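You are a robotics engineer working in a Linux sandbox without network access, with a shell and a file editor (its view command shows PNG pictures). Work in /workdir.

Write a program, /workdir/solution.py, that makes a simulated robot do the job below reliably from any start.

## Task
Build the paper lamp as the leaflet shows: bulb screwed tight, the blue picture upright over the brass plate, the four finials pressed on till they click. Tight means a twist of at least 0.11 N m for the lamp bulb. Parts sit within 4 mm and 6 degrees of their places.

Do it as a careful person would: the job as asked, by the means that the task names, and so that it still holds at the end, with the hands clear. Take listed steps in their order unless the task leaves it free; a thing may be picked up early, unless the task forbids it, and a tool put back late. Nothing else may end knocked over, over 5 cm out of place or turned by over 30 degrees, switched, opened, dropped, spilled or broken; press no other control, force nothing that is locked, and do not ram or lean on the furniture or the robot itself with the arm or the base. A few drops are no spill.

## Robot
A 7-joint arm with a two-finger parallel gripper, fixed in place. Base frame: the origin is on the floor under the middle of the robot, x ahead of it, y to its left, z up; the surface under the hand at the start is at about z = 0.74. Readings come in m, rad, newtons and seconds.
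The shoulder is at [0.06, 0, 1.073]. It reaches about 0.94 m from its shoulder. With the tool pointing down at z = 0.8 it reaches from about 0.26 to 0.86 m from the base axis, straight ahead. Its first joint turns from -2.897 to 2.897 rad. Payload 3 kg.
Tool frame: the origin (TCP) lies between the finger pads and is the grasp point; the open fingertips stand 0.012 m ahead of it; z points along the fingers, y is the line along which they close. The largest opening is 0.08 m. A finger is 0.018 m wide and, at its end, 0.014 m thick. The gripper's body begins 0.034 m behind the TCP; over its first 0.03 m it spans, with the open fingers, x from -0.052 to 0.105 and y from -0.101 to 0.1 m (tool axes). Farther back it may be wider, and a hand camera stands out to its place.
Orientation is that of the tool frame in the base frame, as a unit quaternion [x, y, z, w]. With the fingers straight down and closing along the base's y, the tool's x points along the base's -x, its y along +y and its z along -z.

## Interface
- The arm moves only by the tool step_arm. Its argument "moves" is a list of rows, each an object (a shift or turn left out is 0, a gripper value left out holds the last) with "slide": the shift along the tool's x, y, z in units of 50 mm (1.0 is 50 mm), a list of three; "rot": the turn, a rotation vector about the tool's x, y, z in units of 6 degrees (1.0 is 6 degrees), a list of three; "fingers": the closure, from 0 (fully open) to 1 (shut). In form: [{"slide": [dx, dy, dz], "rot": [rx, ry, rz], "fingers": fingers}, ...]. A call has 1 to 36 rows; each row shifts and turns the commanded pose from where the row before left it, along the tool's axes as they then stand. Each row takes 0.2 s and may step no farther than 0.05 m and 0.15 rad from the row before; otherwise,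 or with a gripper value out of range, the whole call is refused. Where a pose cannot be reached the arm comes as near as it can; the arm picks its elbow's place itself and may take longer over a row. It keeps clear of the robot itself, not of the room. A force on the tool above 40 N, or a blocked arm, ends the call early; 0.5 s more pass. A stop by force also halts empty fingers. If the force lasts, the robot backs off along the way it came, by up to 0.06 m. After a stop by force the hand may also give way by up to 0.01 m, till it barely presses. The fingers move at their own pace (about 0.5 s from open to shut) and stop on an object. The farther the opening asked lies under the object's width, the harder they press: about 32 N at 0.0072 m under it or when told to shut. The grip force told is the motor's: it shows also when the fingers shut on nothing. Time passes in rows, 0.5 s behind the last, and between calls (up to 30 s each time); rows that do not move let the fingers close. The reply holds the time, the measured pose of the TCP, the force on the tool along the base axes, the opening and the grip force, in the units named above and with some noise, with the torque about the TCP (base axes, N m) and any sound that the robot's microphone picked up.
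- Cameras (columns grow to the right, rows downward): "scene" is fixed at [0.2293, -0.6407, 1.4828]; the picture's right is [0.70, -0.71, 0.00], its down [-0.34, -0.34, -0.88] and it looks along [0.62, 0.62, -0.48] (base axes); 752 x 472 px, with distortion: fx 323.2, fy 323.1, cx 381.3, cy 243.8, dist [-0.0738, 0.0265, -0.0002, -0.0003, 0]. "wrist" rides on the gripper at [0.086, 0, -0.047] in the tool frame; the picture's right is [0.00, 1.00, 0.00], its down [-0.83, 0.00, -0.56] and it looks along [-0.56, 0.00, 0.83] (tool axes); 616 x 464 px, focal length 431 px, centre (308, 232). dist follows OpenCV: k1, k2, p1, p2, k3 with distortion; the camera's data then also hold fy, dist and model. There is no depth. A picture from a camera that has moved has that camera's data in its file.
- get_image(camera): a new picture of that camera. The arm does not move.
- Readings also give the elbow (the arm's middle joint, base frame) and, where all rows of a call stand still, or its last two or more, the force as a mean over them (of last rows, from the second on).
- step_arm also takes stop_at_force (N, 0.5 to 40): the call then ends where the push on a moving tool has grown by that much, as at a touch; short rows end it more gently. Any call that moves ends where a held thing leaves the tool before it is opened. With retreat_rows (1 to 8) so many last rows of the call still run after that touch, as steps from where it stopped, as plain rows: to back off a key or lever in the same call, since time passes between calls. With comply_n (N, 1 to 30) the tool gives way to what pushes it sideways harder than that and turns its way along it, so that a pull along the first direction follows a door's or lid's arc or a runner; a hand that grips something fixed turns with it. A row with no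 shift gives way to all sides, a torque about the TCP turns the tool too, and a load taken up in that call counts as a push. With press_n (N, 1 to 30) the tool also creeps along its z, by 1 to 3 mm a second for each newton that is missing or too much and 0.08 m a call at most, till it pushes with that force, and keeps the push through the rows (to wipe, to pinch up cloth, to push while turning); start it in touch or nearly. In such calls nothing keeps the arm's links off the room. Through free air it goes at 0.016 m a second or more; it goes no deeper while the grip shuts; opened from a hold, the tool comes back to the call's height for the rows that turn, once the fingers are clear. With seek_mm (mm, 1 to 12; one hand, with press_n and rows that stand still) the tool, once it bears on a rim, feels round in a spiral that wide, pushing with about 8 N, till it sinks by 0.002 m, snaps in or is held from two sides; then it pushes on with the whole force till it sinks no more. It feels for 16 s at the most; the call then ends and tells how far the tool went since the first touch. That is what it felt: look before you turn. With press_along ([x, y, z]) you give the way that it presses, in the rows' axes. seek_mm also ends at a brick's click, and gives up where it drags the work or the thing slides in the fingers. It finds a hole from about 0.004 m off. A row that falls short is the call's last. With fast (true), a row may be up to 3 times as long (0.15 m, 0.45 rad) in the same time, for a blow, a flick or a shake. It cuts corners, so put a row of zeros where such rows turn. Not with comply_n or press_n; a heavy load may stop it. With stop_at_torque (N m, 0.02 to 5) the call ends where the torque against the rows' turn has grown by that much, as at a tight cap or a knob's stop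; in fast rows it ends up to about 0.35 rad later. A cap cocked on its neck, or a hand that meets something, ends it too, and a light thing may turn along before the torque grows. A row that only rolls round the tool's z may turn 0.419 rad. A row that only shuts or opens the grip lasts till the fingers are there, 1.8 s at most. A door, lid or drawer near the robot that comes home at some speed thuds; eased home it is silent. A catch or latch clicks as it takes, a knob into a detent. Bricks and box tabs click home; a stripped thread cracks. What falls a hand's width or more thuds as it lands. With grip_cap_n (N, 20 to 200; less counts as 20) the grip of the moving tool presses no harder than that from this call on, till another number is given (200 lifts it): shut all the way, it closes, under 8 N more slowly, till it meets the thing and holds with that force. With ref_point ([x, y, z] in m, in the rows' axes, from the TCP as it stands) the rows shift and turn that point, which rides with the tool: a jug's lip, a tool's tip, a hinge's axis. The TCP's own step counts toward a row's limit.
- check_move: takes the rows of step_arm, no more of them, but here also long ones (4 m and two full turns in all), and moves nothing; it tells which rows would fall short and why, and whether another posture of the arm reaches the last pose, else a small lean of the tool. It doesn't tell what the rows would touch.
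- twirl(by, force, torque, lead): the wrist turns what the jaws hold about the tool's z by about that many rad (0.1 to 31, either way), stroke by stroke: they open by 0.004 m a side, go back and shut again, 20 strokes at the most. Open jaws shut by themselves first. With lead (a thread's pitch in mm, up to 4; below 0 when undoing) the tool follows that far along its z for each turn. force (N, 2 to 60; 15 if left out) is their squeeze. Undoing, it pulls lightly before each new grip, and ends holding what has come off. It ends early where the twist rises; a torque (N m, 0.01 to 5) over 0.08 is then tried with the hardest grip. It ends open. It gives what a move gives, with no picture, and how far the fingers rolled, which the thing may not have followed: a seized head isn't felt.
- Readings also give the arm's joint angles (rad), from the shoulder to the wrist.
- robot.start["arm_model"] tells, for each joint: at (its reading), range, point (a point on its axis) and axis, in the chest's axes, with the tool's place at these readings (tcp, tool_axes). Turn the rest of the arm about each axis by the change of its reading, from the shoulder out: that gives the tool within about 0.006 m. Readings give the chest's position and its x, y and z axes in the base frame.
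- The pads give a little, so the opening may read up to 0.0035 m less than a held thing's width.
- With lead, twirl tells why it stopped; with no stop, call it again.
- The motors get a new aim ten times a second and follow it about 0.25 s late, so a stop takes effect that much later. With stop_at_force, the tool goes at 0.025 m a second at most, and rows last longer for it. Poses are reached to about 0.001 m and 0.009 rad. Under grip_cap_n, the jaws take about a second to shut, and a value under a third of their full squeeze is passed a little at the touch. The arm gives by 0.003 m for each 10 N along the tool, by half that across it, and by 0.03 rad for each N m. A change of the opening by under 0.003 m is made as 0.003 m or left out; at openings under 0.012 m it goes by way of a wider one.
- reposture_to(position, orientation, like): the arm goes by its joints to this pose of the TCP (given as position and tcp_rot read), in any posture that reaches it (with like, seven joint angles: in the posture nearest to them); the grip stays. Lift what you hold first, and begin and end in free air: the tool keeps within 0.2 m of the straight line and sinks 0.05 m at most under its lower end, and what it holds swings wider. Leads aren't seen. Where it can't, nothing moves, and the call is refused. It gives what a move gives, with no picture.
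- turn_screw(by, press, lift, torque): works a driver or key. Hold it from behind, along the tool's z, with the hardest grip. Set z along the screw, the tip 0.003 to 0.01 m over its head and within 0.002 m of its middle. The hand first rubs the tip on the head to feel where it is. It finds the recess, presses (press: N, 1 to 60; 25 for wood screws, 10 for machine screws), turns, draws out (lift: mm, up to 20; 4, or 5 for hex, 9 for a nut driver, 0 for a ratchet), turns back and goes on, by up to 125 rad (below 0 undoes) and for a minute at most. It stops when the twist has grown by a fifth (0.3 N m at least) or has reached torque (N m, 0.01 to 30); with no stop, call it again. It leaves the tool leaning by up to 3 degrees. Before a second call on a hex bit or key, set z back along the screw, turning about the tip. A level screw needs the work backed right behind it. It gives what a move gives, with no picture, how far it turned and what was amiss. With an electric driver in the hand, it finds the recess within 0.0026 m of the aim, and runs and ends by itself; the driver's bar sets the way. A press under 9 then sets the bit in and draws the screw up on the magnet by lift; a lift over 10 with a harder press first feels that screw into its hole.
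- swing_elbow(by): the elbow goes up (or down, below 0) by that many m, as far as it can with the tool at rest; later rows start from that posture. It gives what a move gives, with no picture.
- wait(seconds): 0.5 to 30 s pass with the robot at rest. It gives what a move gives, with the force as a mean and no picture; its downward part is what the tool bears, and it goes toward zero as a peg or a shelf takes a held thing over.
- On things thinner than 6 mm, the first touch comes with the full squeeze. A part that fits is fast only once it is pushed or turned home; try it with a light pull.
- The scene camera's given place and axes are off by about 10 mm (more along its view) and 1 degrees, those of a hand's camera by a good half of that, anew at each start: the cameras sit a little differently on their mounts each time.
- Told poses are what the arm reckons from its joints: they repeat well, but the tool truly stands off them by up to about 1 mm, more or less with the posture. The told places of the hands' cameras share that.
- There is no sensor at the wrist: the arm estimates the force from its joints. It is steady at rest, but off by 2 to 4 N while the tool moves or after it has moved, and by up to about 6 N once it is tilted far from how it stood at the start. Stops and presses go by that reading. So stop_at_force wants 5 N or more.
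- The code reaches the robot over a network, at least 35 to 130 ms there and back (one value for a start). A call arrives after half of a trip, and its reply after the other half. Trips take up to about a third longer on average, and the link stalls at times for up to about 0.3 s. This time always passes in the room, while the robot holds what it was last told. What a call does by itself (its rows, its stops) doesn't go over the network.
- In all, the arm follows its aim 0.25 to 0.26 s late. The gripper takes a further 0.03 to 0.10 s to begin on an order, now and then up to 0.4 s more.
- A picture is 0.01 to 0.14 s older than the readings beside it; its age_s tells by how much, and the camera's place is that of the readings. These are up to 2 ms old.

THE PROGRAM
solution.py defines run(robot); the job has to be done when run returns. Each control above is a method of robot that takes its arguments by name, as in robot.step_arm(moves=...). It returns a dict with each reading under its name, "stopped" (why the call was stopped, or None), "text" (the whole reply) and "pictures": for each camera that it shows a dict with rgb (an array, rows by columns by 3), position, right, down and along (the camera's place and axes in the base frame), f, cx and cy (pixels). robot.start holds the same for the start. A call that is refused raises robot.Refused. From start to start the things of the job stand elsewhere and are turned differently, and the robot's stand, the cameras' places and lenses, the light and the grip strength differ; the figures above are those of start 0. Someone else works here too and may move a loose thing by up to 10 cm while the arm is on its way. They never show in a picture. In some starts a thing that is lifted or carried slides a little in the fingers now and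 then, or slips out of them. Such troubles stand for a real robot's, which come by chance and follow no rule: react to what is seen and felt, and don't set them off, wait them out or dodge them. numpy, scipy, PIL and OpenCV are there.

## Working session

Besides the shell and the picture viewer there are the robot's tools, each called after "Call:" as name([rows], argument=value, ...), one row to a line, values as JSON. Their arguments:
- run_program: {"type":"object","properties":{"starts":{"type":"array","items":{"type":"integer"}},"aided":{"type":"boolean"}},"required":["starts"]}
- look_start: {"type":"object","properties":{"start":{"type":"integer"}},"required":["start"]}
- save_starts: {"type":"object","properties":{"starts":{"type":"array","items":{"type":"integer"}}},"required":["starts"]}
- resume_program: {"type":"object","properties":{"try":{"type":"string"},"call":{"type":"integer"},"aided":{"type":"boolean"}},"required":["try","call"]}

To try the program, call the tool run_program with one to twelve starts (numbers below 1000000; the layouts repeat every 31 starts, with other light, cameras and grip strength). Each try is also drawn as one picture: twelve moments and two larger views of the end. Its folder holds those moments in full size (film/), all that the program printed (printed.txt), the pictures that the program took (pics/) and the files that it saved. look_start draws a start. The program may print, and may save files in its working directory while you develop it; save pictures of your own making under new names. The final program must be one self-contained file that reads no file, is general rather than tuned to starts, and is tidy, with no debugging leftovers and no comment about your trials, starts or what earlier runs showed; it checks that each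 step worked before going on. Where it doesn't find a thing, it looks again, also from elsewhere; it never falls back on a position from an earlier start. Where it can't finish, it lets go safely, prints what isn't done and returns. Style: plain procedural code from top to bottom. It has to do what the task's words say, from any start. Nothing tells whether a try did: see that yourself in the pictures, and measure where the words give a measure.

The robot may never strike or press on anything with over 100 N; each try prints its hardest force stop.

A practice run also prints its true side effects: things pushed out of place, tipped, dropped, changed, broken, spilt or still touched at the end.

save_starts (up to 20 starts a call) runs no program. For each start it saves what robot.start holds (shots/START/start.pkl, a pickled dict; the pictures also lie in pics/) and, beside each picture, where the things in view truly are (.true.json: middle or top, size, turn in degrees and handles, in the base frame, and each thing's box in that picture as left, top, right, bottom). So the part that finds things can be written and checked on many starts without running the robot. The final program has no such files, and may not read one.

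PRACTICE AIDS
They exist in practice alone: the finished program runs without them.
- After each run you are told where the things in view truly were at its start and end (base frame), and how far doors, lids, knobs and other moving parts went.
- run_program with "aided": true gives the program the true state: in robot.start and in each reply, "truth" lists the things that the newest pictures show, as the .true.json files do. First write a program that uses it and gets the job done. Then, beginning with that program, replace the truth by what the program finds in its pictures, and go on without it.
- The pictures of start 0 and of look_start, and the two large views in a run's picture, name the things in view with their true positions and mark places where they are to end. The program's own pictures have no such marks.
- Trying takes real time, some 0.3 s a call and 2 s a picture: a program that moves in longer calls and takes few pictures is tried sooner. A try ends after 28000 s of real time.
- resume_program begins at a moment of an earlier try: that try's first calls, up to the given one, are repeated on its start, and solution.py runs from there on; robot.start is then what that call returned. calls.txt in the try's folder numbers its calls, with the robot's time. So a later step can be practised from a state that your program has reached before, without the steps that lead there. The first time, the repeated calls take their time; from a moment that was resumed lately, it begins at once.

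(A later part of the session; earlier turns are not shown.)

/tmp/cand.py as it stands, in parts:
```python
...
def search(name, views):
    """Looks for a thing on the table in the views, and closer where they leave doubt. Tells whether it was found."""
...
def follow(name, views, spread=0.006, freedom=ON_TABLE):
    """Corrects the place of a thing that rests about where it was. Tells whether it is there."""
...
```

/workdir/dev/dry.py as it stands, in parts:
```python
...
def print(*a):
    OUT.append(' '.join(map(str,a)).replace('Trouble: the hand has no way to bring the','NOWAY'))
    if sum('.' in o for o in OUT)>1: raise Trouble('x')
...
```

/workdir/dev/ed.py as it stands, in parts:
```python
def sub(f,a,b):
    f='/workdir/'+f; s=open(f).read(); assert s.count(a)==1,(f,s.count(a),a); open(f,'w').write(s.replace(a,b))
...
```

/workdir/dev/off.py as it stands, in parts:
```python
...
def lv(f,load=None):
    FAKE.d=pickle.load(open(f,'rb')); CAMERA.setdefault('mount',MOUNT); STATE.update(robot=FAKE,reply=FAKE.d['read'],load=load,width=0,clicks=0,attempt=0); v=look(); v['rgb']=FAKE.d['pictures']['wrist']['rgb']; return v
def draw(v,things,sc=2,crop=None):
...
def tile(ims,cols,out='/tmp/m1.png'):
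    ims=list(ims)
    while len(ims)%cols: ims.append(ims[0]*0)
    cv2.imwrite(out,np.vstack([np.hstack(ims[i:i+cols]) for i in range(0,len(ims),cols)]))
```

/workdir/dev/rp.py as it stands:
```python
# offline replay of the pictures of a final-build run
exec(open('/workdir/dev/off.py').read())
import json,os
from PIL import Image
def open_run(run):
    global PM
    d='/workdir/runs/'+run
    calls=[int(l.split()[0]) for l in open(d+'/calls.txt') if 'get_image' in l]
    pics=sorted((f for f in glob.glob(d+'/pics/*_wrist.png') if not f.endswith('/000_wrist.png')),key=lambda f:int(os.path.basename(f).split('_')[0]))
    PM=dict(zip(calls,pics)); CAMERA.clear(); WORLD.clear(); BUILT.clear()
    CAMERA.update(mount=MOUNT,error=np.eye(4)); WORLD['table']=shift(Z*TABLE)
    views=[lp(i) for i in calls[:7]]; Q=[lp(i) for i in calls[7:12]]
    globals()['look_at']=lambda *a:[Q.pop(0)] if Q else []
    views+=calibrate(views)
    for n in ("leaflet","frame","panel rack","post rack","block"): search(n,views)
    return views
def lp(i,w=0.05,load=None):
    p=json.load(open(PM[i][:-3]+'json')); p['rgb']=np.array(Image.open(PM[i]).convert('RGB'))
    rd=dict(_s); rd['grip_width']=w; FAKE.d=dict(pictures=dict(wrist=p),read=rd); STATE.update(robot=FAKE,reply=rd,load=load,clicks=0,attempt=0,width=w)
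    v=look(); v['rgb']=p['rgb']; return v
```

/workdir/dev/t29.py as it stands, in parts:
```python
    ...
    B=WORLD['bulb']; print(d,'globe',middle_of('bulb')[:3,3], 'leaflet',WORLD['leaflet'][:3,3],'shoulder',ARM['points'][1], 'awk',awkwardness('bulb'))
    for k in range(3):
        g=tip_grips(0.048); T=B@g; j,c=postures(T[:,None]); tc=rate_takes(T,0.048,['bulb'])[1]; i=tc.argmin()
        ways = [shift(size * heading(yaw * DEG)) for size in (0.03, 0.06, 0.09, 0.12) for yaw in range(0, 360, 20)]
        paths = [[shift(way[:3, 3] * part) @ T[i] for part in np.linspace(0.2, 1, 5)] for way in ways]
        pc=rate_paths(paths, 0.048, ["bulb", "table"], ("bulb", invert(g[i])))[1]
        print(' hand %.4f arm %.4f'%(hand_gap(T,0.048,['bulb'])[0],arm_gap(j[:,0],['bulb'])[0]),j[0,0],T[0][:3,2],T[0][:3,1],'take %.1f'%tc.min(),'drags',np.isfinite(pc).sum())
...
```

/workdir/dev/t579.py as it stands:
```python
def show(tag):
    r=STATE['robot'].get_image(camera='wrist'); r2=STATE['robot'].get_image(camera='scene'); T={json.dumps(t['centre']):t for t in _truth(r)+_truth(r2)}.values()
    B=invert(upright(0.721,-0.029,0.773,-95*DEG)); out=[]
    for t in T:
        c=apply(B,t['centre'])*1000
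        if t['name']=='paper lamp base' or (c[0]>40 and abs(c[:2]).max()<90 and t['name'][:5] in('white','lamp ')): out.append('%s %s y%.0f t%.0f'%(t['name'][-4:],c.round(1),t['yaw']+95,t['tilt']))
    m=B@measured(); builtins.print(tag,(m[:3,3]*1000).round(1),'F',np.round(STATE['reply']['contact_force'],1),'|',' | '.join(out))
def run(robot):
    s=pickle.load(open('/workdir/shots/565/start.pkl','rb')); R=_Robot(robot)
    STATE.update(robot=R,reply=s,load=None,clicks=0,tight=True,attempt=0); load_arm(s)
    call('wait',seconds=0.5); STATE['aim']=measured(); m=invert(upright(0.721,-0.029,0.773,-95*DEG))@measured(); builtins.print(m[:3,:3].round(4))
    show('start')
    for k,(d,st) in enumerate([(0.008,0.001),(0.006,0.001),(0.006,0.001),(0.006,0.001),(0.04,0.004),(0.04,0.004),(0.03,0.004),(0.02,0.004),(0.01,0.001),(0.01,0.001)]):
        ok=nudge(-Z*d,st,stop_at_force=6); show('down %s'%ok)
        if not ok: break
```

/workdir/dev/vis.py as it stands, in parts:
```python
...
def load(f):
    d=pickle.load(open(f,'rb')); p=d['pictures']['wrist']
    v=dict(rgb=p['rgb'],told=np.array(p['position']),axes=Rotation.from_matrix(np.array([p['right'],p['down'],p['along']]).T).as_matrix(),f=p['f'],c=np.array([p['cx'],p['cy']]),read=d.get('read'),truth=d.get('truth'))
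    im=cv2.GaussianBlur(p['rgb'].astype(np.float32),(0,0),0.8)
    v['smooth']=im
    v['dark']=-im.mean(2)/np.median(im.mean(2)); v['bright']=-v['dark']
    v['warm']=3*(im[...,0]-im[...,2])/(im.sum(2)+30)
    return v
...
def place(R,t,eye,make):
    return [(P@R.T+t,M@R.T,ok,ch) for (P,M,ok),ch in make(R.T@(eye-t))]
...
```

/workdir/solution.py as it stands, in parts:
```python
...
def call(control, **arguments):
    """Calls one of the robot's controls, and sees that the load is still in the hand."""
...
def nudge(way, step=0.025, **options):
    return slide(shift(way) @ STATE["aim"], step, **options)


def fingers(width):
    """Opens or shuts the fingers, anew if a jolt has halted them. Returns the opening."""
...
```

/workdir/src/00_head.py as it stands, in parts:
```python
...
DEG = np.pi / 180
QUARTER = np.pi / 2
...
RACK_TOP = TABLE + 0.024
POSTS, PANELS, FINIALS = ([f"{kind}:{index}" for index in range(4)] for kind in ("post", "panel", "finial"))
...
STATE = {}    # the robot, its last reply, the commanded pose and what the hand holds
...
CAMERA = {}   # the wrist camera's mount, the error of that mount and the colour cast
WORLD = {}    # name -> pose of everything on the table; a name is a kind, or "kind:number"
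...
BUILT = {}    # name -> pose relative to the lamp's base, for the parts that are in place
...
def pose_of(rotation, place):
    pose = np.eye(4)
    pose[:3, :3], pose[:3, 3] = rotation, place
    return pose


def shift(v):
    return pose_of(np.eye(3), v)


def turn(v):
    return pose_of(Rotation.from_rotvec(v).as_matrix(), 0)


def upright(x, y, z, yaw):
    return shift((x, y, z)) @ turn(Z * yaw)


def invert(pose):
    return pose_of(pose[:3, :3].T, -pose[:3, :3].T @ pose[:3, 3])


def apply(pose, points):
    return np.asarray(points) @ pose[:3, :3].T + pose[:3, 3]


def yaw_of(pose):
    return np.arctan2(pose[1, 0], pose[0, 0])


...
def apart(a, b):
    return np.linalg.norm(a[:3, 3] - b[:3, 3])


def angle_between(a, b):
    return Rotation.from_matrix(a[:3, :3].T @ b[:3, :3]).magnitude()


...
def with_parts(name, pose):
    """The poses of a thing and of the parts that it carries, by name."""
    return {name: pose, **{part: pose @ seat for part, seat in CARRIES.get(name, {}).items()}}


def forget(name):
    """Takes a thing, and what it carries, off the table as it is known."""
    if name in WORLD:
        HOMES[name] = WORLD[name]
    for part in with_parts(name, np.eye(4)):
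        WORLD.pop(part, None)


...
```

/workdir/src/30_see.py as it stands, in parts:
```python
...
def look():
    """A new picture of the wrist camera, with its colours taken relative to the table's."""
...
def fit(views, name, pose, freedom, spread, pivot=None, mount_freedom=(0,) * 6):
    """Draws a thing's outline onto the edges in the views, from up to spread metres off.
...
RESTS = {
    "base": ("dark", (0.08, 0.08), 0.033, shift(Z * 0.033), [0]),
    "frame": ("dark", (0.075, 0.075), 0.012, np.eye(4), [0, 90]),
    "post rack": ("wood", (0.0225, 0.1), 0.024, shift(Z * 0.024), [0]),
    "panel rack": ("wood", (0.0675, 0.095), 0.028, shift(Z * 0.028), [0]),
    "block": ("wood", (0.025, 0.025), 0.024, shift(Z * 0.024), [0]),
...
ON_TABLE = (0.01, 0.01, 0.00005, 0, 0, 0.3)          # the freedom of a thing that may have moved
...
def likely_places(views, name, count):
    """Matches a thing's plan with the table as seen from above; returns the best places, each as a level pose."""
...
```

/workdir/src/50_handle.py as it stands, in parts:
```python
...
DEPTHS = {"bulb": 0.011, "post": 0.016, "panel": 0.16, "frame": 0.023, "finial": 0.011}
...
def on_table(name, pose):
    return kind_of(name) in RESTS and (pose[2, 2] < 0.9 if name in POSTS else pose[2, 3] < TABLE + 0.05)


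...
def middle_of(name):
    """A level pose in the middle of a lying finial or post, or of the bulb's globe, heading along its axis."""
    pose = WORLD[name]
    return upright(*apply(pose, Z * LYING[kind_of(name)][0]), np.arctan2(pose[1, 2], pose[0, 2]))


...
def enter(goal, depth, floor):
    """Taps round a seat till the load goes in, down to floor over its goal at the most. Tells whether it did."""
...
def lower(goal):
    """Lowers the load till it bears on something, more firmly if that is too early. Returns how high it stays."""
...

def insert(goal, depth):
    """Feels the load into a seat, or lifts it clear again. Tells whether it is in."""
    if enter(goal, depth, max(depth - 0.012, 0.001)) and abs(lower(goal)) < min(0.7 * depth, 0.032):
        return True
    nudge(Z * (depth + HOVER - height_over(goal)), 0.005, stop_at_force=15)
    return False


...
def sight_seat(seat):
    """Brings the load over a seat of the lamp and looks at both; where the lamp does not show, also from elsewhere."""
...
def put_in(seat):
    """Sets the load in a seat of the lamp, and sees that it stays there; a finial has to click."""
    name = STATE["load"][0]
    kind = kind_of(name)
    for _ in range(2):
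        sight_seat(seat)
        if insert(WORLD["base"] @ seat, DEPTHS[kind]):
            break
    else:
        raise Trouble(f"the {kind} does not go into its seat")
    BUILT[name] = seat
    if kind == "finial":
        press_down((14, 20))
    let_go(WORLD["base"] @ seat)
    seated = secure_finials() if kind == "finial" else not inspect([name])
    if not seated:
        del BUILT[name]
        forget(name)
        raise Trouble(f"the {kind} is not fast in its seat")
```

```bash
cd /workdir; cat > /tmp/a.py <<'EOF'
exec(open('/workdir/dev/rp.py').read())
V=open_run('065_start579'); T=upright(0.721,-0.029,0.773,-95*DEG)
WORLD['base']=T
corners=[turn(Z*s*QUARTER)@shift((-0.06,-0.06,0)) for s in range(4)]; sides=[turn(Z*s*QUARTER)@shift((0,-0.06,0)) for s in range(4)]
P=sorted(PANELS,key=lambda n:WORLD[n][0,3]); BUILT.update({'bulb':shift(Z*0.001),**dict(zip(POSTS,corners))})
ims=[]
for i,add in ((325,None),(338,None),(350,(P[1],2)),(363,None),(375,(P[2],3)),(388,None)):
    if add: BUILT[add[0]]=sides[add[1]]
    WORLD.update(with_parts('base',T)); v=lp(i,0.03)
    r=fit([v],'base',T,ON_TABLE,0.006); print(i,v['told'][:3,3],round(float(r[1]),2),int(r[2]),((invert(T)@r[0])[:2,3]*1000).round(1),round(yaw_of(invert(T)@r[0])/DEG,2))
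    S=dict(BUILT); BUILT.clear(); q=fit([v],'base',T,ON_TABLE,0.006); BUILT.update(S); print('   base alone',round(float(q[1]),2),int(q[2]),((invert(T)@q[0])[:2,3]*1000).round(1),round(yaw_of(invert(T)@q[0])/DEG,2))
    for p in POSTS:
        b=fit([v],p,WORLD[p],(0.0005,)*3+(0.02,0.02,0.005),0.006); print('      ',p,round(float(b[1]),2),int(b[2]),(apply(invert(T)@b[0],Z*0.16)*1000).round(1))
    if i in(375,388): ims.append(draw(v,[('base',r[0])],sc=1.5))
tile(ims,2)
EOF
python3 /tmp/a.py
```

```text
325 [ 0.5513 -0.0286  1.1905] 0.95 1145 [ 0.5 -1.6] -0.14
   base alone 0.84 350 [ 0.7 -1.5] -0.23
       post:0 0.93 131 [-59.8 -61.5 159.9]
       post:1 1.0 108 [ 60.2 -61.4 160. ]
       post:2 1.0 230 [ 60.7  58.1 159.9]
       post:3 1.0 233 [-59.7  58.5 159.9]
338 [ 0.7697 -0.127   1.1487] 0.79 916 [ 0.1 -2.2] -0.22
   base alone 0.75 272 [ 0.5 -1.7] -0.22
       post:0 0.98 277 [-60.3 -62.2 160. ]
       post:1 0.81 144 [ 60.  -62.7 160. ]
       post:2 0.42 34 [ 59.7  63.4 160. ]
       post:3 0.47 103 [-59.8  57.7 160. ]
350 [ 0.5502 -0.0289  1.1906] 0.94 1101 [ 0.2 -1.6] -0.1
   base alone 0.84 263 [ 0.4 -1.2] -0.18
       post:0 0.94 133 [-60.  -61.5 159.9]
       post:1 1.0 108 [ 59.9 -61.4 160. ]
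       post:2 0.99 150 [ 60.1  57.9 159.9]
       post:3 1.0 152 [-59.6  58.3 159.9]
363 [0.6329 0.038  1.1487] 0.89 1088 [ 0.2 -1.7] -0.22
   base alone 0.88 265 [ 0.2 -6. ] -0.24
       post:0 0.97 72 [-60.3 -60.9 160. ]
       post:1 0.89 121 [ 60.3 -61.5 160. ]
       post:2 0.98 190 [ 60.4  58.1 160. ]
       post:3 0.53 124 [-59.8  58.5 160. ]
375 [ 0.5502 -0.0292  1.1907] 0.94 1202 [ 0.7 -1.8] -0.14
   base alone 0.78 208 [ 0.6 -1.4] -0.18
       post:0 0.97 169 [-59.7 -61.7 159.9]
       post:1 0.99 108 [ 60.3 -61.7 160. ]
       post:2 0.99 149 [ 60.3  57.5 159.9]
       post:3 0.99 98 [-58.9  57.9 159.9]
388 [ 0.8057 -0.0979  1.1476] 0.83 1149 [ 1.4 -2.3] -0.67
   base alone 0.94 243 [ 0.8 -1.2] 0.07
       post:0 1.0 199 [-59.1 -61.3 160. ]
       post:1 0.48 106 [ 61.2 -61.8 160. ]
       post:2 0.89 89 [ 61.2  58.1 160. ]
       post:3 0.74 115 [-58.   58.7 160. ]
```

View /tmp/m1.png

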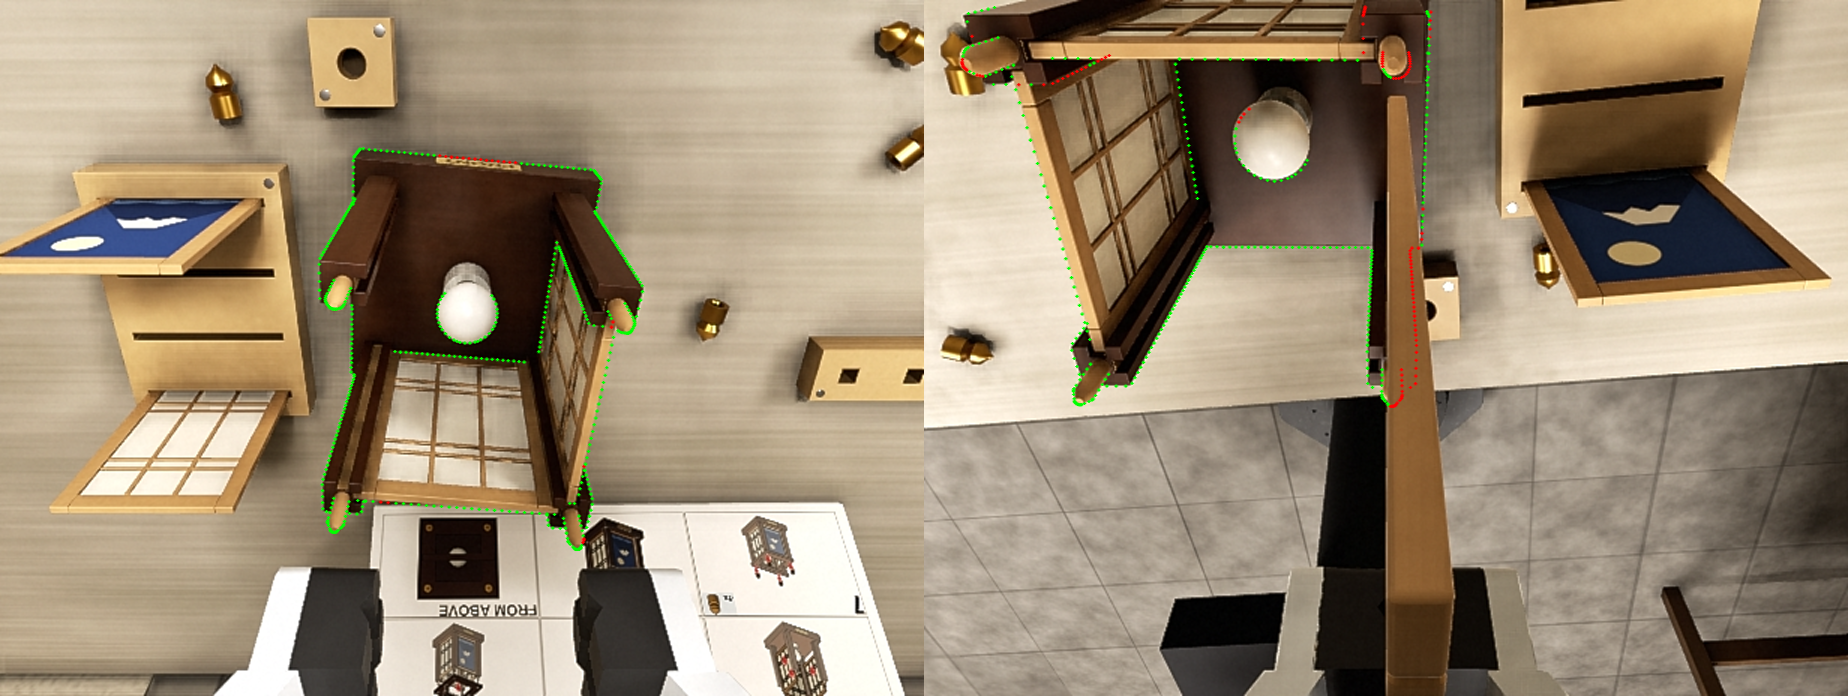

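```bash
cd /workdir; python3 - <<'EOF'
s=open('dev/t579.py').read()
i=s.index("    for k,(d,st)")
open('dev/t579b.py','w').write(s[:i]+"    fingers(0.03); show('open'); call('wait',seconds=1); show('later')\n")
EOF
cat src/*.py dev/log.py dev/t579b.py > solution.py
```

```text
(no output)
```

Call:
resume_program(try="065_start579", call=395, aided=true)

```text
start 579: the program ran to its end; ended at 791 s after 9 calls; force stops 0; side effects: none; picture: runs/068_start579/film.png
truly, at the start (base frame, m): paper lamp base middle [0.83, -0.027, 0.767], turned -102.0 degrees; lamp post middle [0.8, 0.415, 0.847], turned 0.0 degrees; lamp post middle [0.8, 0.365, 0.847], turned -90.0 degrees; lamp post middle [0.8, 0.315, 0.847], turned 90.0 degrees; lamp post middle [0.8, 0.265, 0.847], turned 180.0 degrees; white lattice panel middle [0.813, -0.22, 0.825], turned -90.0 degrees; white lattice panel middle [0.763, -0.22, 0.825], turned -90.0 degrees; white lattice panel middle [0.717, -0.22, 0.825], turned -90.0 degrees; blue picture panel middle [0.663, -0.22, 0.825], turned -90.0 degrees; lamp top frame middle [0.629, 0.412, 0.769], turned 158.0 degrees; lamp bulb middle [0.926, -0.18, 0.755], turned -22.0 degrees; brass finial middle [0.851, 0.12, 0.749], turned 57.0 degrees; brass finial middle [0.761, 0.157, 0.749], turned -9.0 degrees; brass finial middle [0.567, 0.241, 0.749], turned -114.0 degrees; brass finial middle [0.598, -0.187, 0.749], turned -174.0 degrees
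truly, at the end (base frame, m): paper lamp base middle [0.721, -0.029, 0.767], turned -95.0 degrees; lamp post middle [0.648, -0.083, 0.858], turned -5.0 degrees; lamp post middle [0.666, 0.036, 0.857], turned -95.0 degrees; lamp post middle [0.783, -0.095, 0.858], turned 85.0 degrees; lamp post middle [0.792, 0.025, 0.858], turned 175.0 degrees; white lattice panel middle [0.712, -0.089, 0.859], turned -5.0 degrees; white lattice panel middle [0.726, 0.03, 0.853], turned 175.0 degrees; white lattice panel middle [0.787, -0.035, 0.853], turned 86.0 degrees; blue picture panel middle [0.663, -0.22, 0.825], turned -90.0 degrees; lamp top frame middle [0.629, 0.412, 0.769], turned 158.0 degrees; lamp bulb middle [0.721, -0.029, 0.807], turned 63.0 degrees; brass finial middle [0.63, 0.271, 0.749], turned -134.0 degrees; brass finial middle [0.761, 0.157, 0.749], turned -9.0 degrees; brass finial middle [0.567, 0.241, 0.749], turned -114.0 degrees; brass finial middle [0.598, -0.187, 0.749], turned -174.0 degrees; paper lamp leaflet middle [1.042, 0.1, 0.873], turned -89.0 degrees
[[ 0.    1.    0.  ]
 [ 1.   -0.    0.01]
 [ 0.01  0.   -1.  ]]
start [ 60.2   3.4 142.7] F [-0.5  0.5 -0.8] | base [-0.  0. -6.] y0 t0 | post [ 60.2 -68.   85. ] y90 t5 | post [60.3 67.5 85. ] y180 t5 | anel [60.6 -3.7 86. ] y90 t0
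open [ 60.8   2.8 143. ] F [-1.3  1.4 -1.3] | base [-0.  0. -6.] y0 t0 | post [ 60.2 -68.   85. ] y90 t5 | post [60.3 67.5 85. ] y180 t5 | anel [60.6 -3.7 86. ] y90 t1
later [ 60.8   2.8 143. ] F [-1.3  1.4 -1.2] | base [-0.  0. -6.] y0 t0 | post [ 60.2 -68.   85. ] y90 t5 | post [60.3 67.5 85. ] y180 t5 | anel [60.6 -3.7 86. ] y90 t1
```

```bash
cd /workdir; python3 - <<'EOF'
s=open('dev/t579.py').read()
i=s.index("    for k,(d,st)")
open('dev/t579b.py','w').write(s[:i]+"""    for k in range(3):
        ok=nudge(-Z*0.003,0.001,stop_at_force=6); show('down %s'%ok)
    for k in range(3):
        nudge(Z*0.012,0.002,stop_at_force=10); show('up')
""")
EOF
cat src/*.py dev/log.py dev/t579b.py > solution.py
```

```text
(no output)
```

Call:
resume_program(try="065_start579", call=394, aided=true)

```text
start 579: the program ran to its end; ended at 797 s after 21 calls; force stops 0; side effects: an panel1 is still touched; picture: runs/069_start579/film.png
truly, at the start (base frame, m): paper lamp base middle [0.83, -0.027, 0.767], turned -102.0 degrees; lamp post middle [0.8, 0.415, 0.847], turned 0.0 degrees; lamp post middle [0.8, 0.365, 0.847], turned -90.0 degrees; lamp post middle [0.8, 0.315, 0.847], turned 90.0 degrees; lamp post middle [0.8, 0.265, 0.847], turned 180.0 degrees; white lattice panel middle [0.813, -0.22, 0.825], turned -90.0 degrees; white lattice panel middle [0.763, -0.22, 0.825], turned -90.0 degrees; white lattice panel middle [0.717, -0.22, 0.825], turned -90.0 degrees; blue picture panel middle [0.663, -0.22, 0.825], turned -90.0 degrees; lamp top frame middle [0.629, 0.412, 0.769], turned 158.0 degrees; lamp bulb middle [0.926, -0.18, 0.755], turned -22.0 degrees; brass finial middle [0.851, 0.12, 0.749], turned 57.0 degrees; brass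 finial middle [0.761, 0.157, 0.749], turned -9.0 degrees; brass finial middle [0.567, 0.241, 0.749], turned -114.0 degrees; brass finial middle [0.598, -0.187, 0.749], turned -174.0 degrees
truly, at the end (base frame, m): paper lamp base middle [0.721, -0.029, 0.767], turned -95.0 degrees; lamp post middle [0.652, -0.083, 0.858], turned -5.0 degrees; lamp post middle [0.666, 0.036, 0.857], turned -95.0 degrees; lamp post middle [0.775, -0.094, 0.857], turned 86.0 degrees; lamp post middle [0.786, 0.025, 0.857], turned 175.0 degrees; white lattice panel middle [0.712, -0.089, 0.891], turned -5.0 degrees; white lattice panel middle [0.726, 0.03, 0.853], turned 175.0 degrees; white lattice panel middle [0.781, -0.035, 0.853], turned 85.0 degrees; blue picture panel middle [0.663, -0.22, 0.825], turned -90.0 degrees; lamp top frame middle [0.629, 0.412, 0.769], turned 158.0 degrees; lamp bulb middle [0.721, -0.029, 0.807], turned 63.0 degrees; brass finial middle [0.63, 0.271, 0.749], turned -134.0 degrees; brass finial middle [0.761, 0.157, 0.749], turned -9.0 degrees; brass finial middle [0.567, 0.241, 0.749], turned -114.0 degrees; brass finial middle [0.598, -0.187, 0.749], turned -174.0 degrees; paper lamp leaflet middle [1.042, 0.1, 0.873], turned -89.0 degrees
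[[ 0.    1.    0.  ]
 [ 1.   -0.    0.01]
 [ 0.01  0.   -1.  ]]
start [ 60.7   3.5 147.2] F [-1.   1.1  2.6] | base [-0.  0. -6.] y0 t0 | post [ 60.1 -67.   85. ] y90 t4 | post [60.4 66.5 85. ] y180 t4 | anel [60.5 -2.7 91. ] y90 t0
down True [ 60.4   3.5 146.3] F [-1.1  0.8  3.1] | base [-0.  0. -6.] y0 t0 | post [ 60.1 -67.   85. ] y90 t4 | post [60.4 66.5 85. ] y180 t4 | anel [60.5 -2.7 89. ] y90 t0
down True [ 60.9   3.7 144.2] F [-2.   0.4  5. ] | base [-0.  0. -6.] y0 t0 | post [ 60.2 -68.   85. ] y90 t5 | post [60.4 66.5 85. ] y180 t5 | anel [61.5 -2.7 87. ] y90 t0
down False [ 60.9   3.7 142.9] F [-1.7  0.6  7.1] | base [-0.  0. -6.] y0 t0 | post [ 60.2 -68.   85. ] y90 t5 | post [60.3 67.5 85. ] y180 t5 | anel [61.5 -2.7 86. ] y90 t0
up [ 60.7   3.5 149.9] F [-0.4  0.7 -2.1] | base [-0.  0. -6.] y0 t0 | post [ 60.1 -67.   85. ] y90 t4 | post [60.5 65.5 85. ] y180 t4 | anel [60.5 -2.7 93. ] y90 t0
up [ 60.3   3.3 162.1] F [ 0.3  2.6 -1.5] | base [-0.  0. -6.] y0 t0 | post [ 59.9 -65.   85. ] y90 t3 | post [60.  59.5 84. ] y181 t0 | anel [ 60.6  -3.7 105. ] y90 t0
up [ 60.2   3.4 174.4] F [-1.3  0.5 -2. ] | base [-0.  0. -6.] y0 t0 | post [ 59.8 -64.   85. ] y90 t2 | post [60.  59.5 84. ] y181 t0 | anel [ 60.6  -3.7 118. ] y90 t0
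```

```bash
cd /workdir; ls runs/068_start579 runs/069_start579 runs/066_start579 | tr '\n' ' '; cat > /tmp/a.py <<'EOF'
exec(open('/workdir/dev/rp.py').read())
V=open_run('065_start579'); T=upright(0.721,-0.029,0.773,-95*DEG)
WORLD['base']=T
corners=[turn(Z*s*QUARTER)@shift((-0.06,-0.06,0)) for s in range(4)]; sides=[turn(Z*s*QUARTER)@shift((0,-0.06,0)) for s in range(4)]
P=sorted(PANELS,key=lambda n:WORLD[n][0,3]); BUILT.update({'bulb':shift(Z*0.001),**dict(zip(POSTS,corners))})
BUILT[P[1]]=sides[2]; BUILT[P[2]]=sides[3]; WORLD.update(with_parts('base',T)); v=lp(388,0.004); follow('base',[v]); forget(P[3])
ims=[]
for f in ['068_start579/v002.pkl','066_start579/v032.pkl','066_start579/v029.pkl','069_start579/v017.pkl']:
    v=lv('/workdir/runs/'+f); tool=v['tool']
    v['load']=(P[3],invert(tool)@pose_of((T@sides[1])[:3,:3],tool[:3,3]-Z*0.136-T[:3,1]*0.007))
    print(f,(invert(T)@tool)[:3,3]*1000); th=[]
    for p in POSTS:
        a=fit([v],p,WORLD[p],(0.001,)*3+(0.005,)*3,0.003)
        b=fit([v],p,WORLD[p],(0.0005,)*3+(0.04,0.04,0.005),0.012); print('      ',p,round(float(a[1]),2),int(a[2]),'|',round(float(b[1]),2),int(b[2]),(apply(invert(T)@b[0],Z*0.16)*1000).round(1)); th.append((p,b[0]))
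    ims.append(draw(v,th,sc=1.25))
tile(ims,2)
EOF
python3 /tmp/a.py
```

```text
runs/066_start579: calls.txt film film.png log.txt pics printed.txt solution.py v002.pkl v003.pkl v005.pkl v006.pkl v008.pkl v009.pkl v011.pkl v012.pkl v014.pkl v015.pkl v017.pkl v018.pkl v020.pkl v021.pkl v023.pkl v024.pkl v026.pkl v027.pkl v029.pkl v030.pkl v032.pkl v033.pkl  runs/068_start579: calls.txt film film.png log.txt pics printed.txt solution.py v002.pkl v003.pkl v005.pkl v006.pkl v008.pkl v009.pkl  runs/069_start579: calls.txt film film.png log.txt pics printed.txt solution.py v002.pkl v003.pkl v005.pkl v006.pkl v008.pkl v009.pkl v011.pkl v012.pkl v014.pkl v015.pkl v017.pkl v018.pkl v020.pkl v021.pkl 068_start579/v002.pkl [ 61.492    1.7982 142.8605]
       post:0 1.0 126 | 1.0 126 [-59.3 -61.5 160. ]
       post:1 0.0 0 | 0.0 0 [ 60.7 -63.  160. ]
       post:2 0.3 98 | 0.83 181 [ 61.3  71.9 159.6]
       post:3 0.0 0 | 0.0 0 [-57.9  58.4 160. ]
066_start579/v032.pkl [ 61.7574   2.764  137.2077]
       post:0 1.0 90 | 1.0 90 [-59.8 -61.2 160. ]
       post:1 0.0 0 | 0.0 0 [ 60.7 -63.  160. ]
       post:2 0.93 281 | 0.92 280 [ 61.3  57.5 159.9]
       post:3 0.0 0 | 0.0 0 [-57.9  58.4 160. ]
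066_start579/v029.pkl [ 61.5676   2.1614 139.7751]
       post:0 1.0 105 | 1.0 105 [-59.5 -61.4 160. ]
       post:1 0.0 0 | 0.0 0 [ 60.7 -63.  160. ]
       post:2 0.96 301 | 0.95 299 [ 61.3  57.1 160. ]
       post:3 0.0 0 | 0.0 0 [-57.9  58.4 160. ]
069_start579/v017.pkl [ 61.8792   1.8698 161.8692]
       post:0 1.0 166 | 1.0 166 [-59.3 -61.6 160. ]
       post:1 0.61 45 | 0.63 46 [ 62.1 -63.  160. ]
       post:2 0.93 236 | 0.93 236 [ 61.4  57.9 160. ]
       post:3 0.0 0 | 0.0 0 [-57.9  58.4 160. ]
```

View /tmp/m1.png

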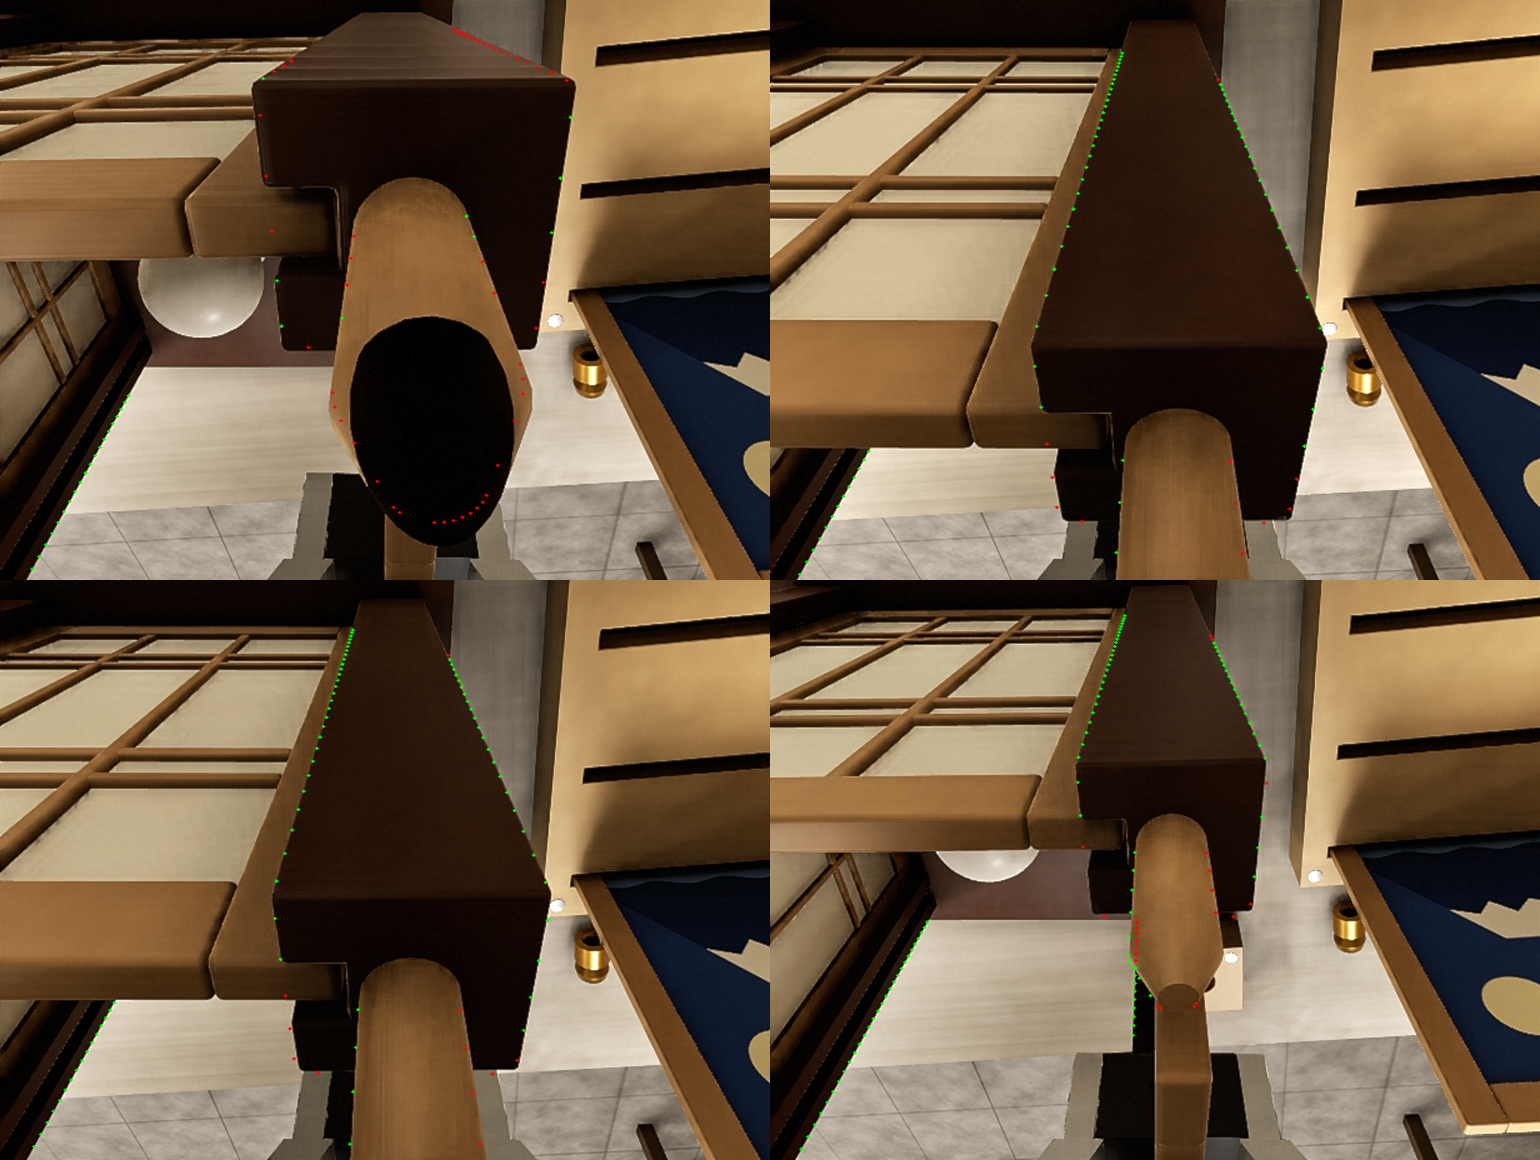

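```bash
cd /workdir; python3 - <<'EOF'
import sys; sys.path.insert(0,'/workdir/dev')
from ed import *
sub('src/50_handle.py','''def insert(goal, depth):
    """Feels the load into a seat, or lifts it clear again. Tells whether it is in."""
    if enter(goal, depth, max(depth - 0.012, 0.001)) and abs(lower(goal)) < min(0.7 * depth, 0.032):
        return True
''','''def wedged(goal):
    """Whether the load is a panel in the lamp that has missed a groove, and so pushes the posts apart."""
    if STATE["load"][0] not in PANELS or goal[2, 3] < RACK_TOP:
        return False
    view = look()
    name = min(POSTS, key=lambda post: apart(WORLD[post], view["told"]))
    pose, share, _ = fit([view], name, WORLD[name], (0.0005,) * 3 + (0.04, 0.04, 0.005), 0.012)
    return share > 0.6 and angle_between(pose, WORLD[name]) > 2.5 * DEG


def insert(goal, depth):
    """Feels the load into a seat, or lifts it clear again. Tells whether it is in."""
    if enter(goal, depth, max(depth - 0.012, 0.001)) and abs(lower(goal)) < min(0.7 * depth, 0.032):
        if not wedged(goal):
            return True
''')
sub('src/50_handle.py','''    for _ in range(2):
        sight_seat(seat)
        if insert(WORLD["base"] @ seat, DEPTHS[kind]):
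''','''    for aside in (0, 0.002, -0.002) if kind == "panel" else (0, 0):
        sight_seat(seat)
        if insert(WORLD["base"] @ seat @ shift(X * aside), DEPTHS[kind]):
''')
EOF
cat > /tmp/a.py <<'EOF'
exec(open('/workdir/dev/rp.py').read())
V=open_run('065_start574')
print([c for c in sorted(PM) if c>380])
EOF
python3 /tmp/a.py; cat runs/065_start574/printed.txt; ls /tmp/*.py | head -50
```

```text
[388, 392, 401, 416, 419, 422, 425, 428, 431, 434, 437, 441, 447, 457, 470, 480, 568, 663, 666, 669, 672, 675, 678, 681, 684, 690, 699, 708, 711, 714, 717, 720, 723, 726, 729, 733, 737, 747, 835, 930, 933, 936, 939, 942, 945, 948, 951, 956, 969, 973, 976, 979, 982, 985, 988, 991, 994, 997, 1001, 1016, 1094, 1184]
Trouble: the finial slipped out of the fingers.
Trouble: the finial is not where it should be.
Trouble: the finial does not go into its seat.
Trouble: the finial has shifted in the fingers.
Trouble: the finial is not where it should be.
Trouble: the finial does not go into its seat.
Trouble: the finial is not where it should be.
Trouble: the finial does not go into its seat.
Not done: the finial 1 is not in place; the finial 3 is not in place.
/tmp/a.py
/tmp/cam.py
/tmp/cand.py
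/tmp/e1.py
/tmp/e10.py
/tmp/e11.py
/tmp/e12.py
/tmp/e13.py
/tmp/e2.py
/tmp/e3.py
/tmp/e4.py
/tmp/e5.py
/tmp/e6.py
/tmp/e7.py
/tmp/e8.py
/tmp/e9.py
/tmp/final.py
/tmp/r1.py
/tmp/t.py
/tmp/x.py
```

```bash
cd /workdir; cat > /tmp/a.py <<'EOF'
exec(open('/workdir/dev/rp.py').read())
V=open_run('065_start574')
ims=[]
for i in (392,447,470,690,737,1001):
    v=lp(i,0.034); tool=v['tool']; c=tool[:3,3]+tool[:3,2]*0.07
    P=[p for p in likely_places([v],'finial',6)]; P.sort(key=lambda p:np.linalg.norm(p[:2,3]-c[:2])); place=P[0]
    rest=RESTS['finial'][3]; out=[]
    for a in (0,180):
        r=fit([v],'finial',place@turn(Z*a*DEG)@rest,ON_TABLE,0.006,shift(place[:3,3])); out.append(r)
    print(i,(place[:2,3]*1000).round(),[(round(float(r[1]),2),int(r[2])) for r in out])
    for r in out: ims.append(draw(v,[('finial',r[0])],sc=2,crop=(place[:3,3]+Z*0.009,140)))
tile(ims,6)
EOF
python3 /tmp/a.py
```

```text
392 [ 484. -130.] [(0.0, 0), (0.0, 0)]
447 [498. 282.] [(0.73, 149), (0.66, 134)]
470 [ 486. -198.] [(0.82, 156), (0.57, 107)]
690 [ 482. -196.] [(0.99, 182), (0.54, 96)]
737 [ 482. -194.] [(0.81, 155), (0.61, 114)]Traceback (most recent call last):
  File "/tmp/a.py", line 6, in <module>
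    P=[p for p in likely_places([v],'finial',6)]; P.sort(key=lambda p:np.linalg.norm(p[:2,3]-c[:2])); place=P[0]
                                                                                                            ~^^^
IndexError: list index out of range
```

View /tmp/m1.png

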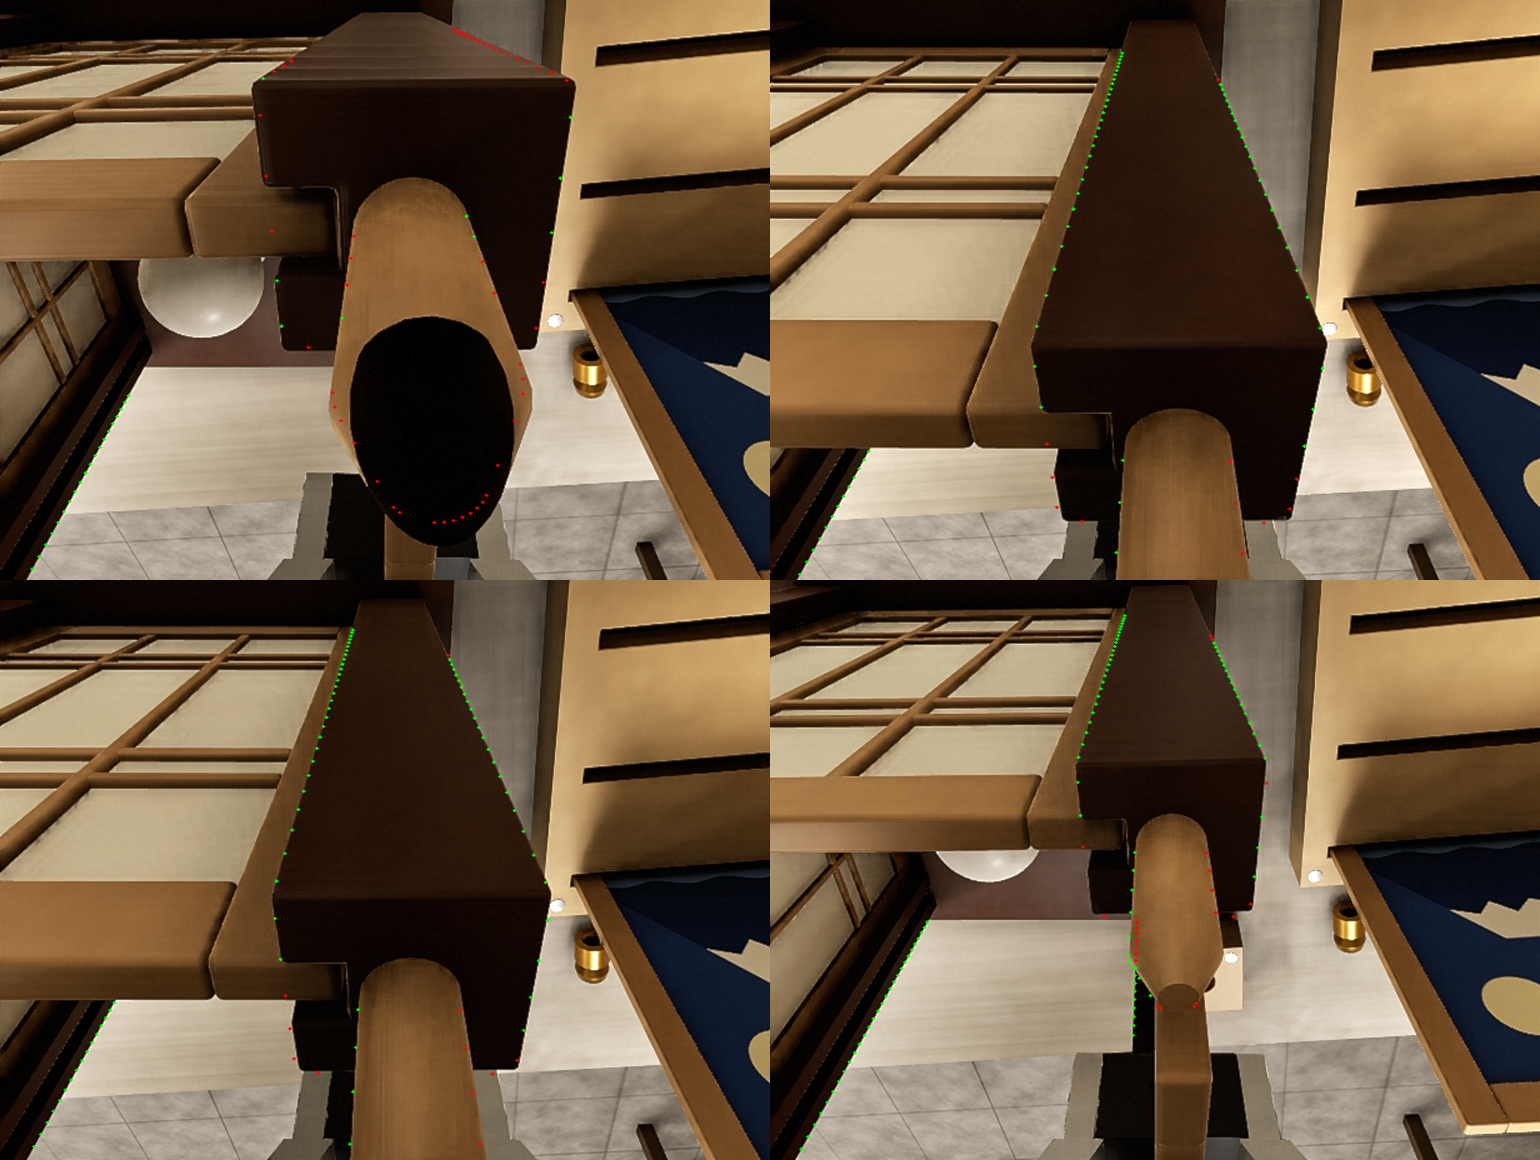

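```bash
cd /workdir; cat > dev/oflip.py <<'EOF'
exec(open('/workdir/dev/rp.py').read())
import re
from multiprocessing import Pool
def both(v,name):
    pose=WORLD[name]; mid=middle_of(name); piv=shift(mid[:3,3])
    a=fit([v],name,pose,ON_TABLE,0.006,shift(pose[:3,3])); WORLD[name]=a[0]; mid=middle_of(name)
    b=fit([v],name,mid@turn(Z*np.pi)@invert(mid)@a[0],ON_TABLE,0.006,shift(mid[:3,3]))
    return a[1],a[2],b[1],b[2]
def job(f):
    d=os.path.dirname(f); res=[]; name=None
    for l in open(f):
        m=re.search(r'TAKE (finial:\d)',l)
        if m: name=m[1]
        m=re.search(r'#(\d+) picture',l)
        if m and name and os.path.exists(d+'/v%03d.pkl'%int(m[1])):
            n=int(m[1]); st=pickle.load(open(d+'/v%03d.pkl'%n,'rb'))['state']
            WORLD.clear(); WORLD.update(st['WORLD']); BUILT.clear(); BUILT.update(st['BUILT']); CAMERA.update(st['CAMERA']); v=lv(d+'/v%03d.pkl'%n)
            if name in WORLD and on_table(name,WORLD[name]) and WORLD[name][2,2]<0.9: res.append((d.split('/')[-1],n,both(v,name)))
            name=None
    return res
if __name__=='__main__':
    cv2.setNumThreads(0)
    R=sum(Pool(6).map(job,sorted(glob.glob('/workdir/runs/0[2345]*/log.txt'))),[]); R=[r for r in R if r[2][0]>0.5]
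    A=np.array([r[2] for r in R]); print(len(R)); q=A[:,3]/A[:,1]; print(np.percentile(np.c_[A,q],[0,1,5,50,95,99,100],axis=0).round(2))
    for i in np.argsort(-q)[:10]: print(R[i][0],R[i][1],np.round(R[i][2],2),round(q[i],2))
EOF
time python3 dev/oflip.py
```

```text
678
[[  0.55  80.56   0.22  40.42   0.27]
 [  0.65 118.6    0.3   51.47   0.32]
 [  0.74 140.12   0.33  59.01   0.37]
 [  0.87 162.16   0.53  98.74   0.6 ]
 [  0.97 178.27   0.64 122.18   0.81]
 [  0.99 180.64   0.68 136.06   0.94]
 [  1.   184.4    0.75 154.6    1.  ]]
035_start497 413 [  0.65 136.09   0.66 136.05] 1.0
035_start525 421 [  0.68 142.98   0.67 139.18] 0.97
025_start232 347 [  0.69 142.17   0.68 138.  ] 0.97
035_start496 428 [  0.7  148.18   0.69 142.91] 0.96
025_start235 408 [  0.56 116.44   0.54 112.18] 0.96
030_start350 391 [  0.65 141.7    0.63 134.51] 0.95
033_start476 322 [  0.65 132.89   0.63 126.14] 0.95
047_start538 416 [  0.64 134.26   0.61 125.41] 0.93
029_start331 458 [  0.84 168.14   0.75 154.6 ] 0.92
031_start427 455 [  0.68 136.28   0.63 124.9 ] 0.92
real	0m27.584s
user	0m47.137s
sys	0m3.220s
```

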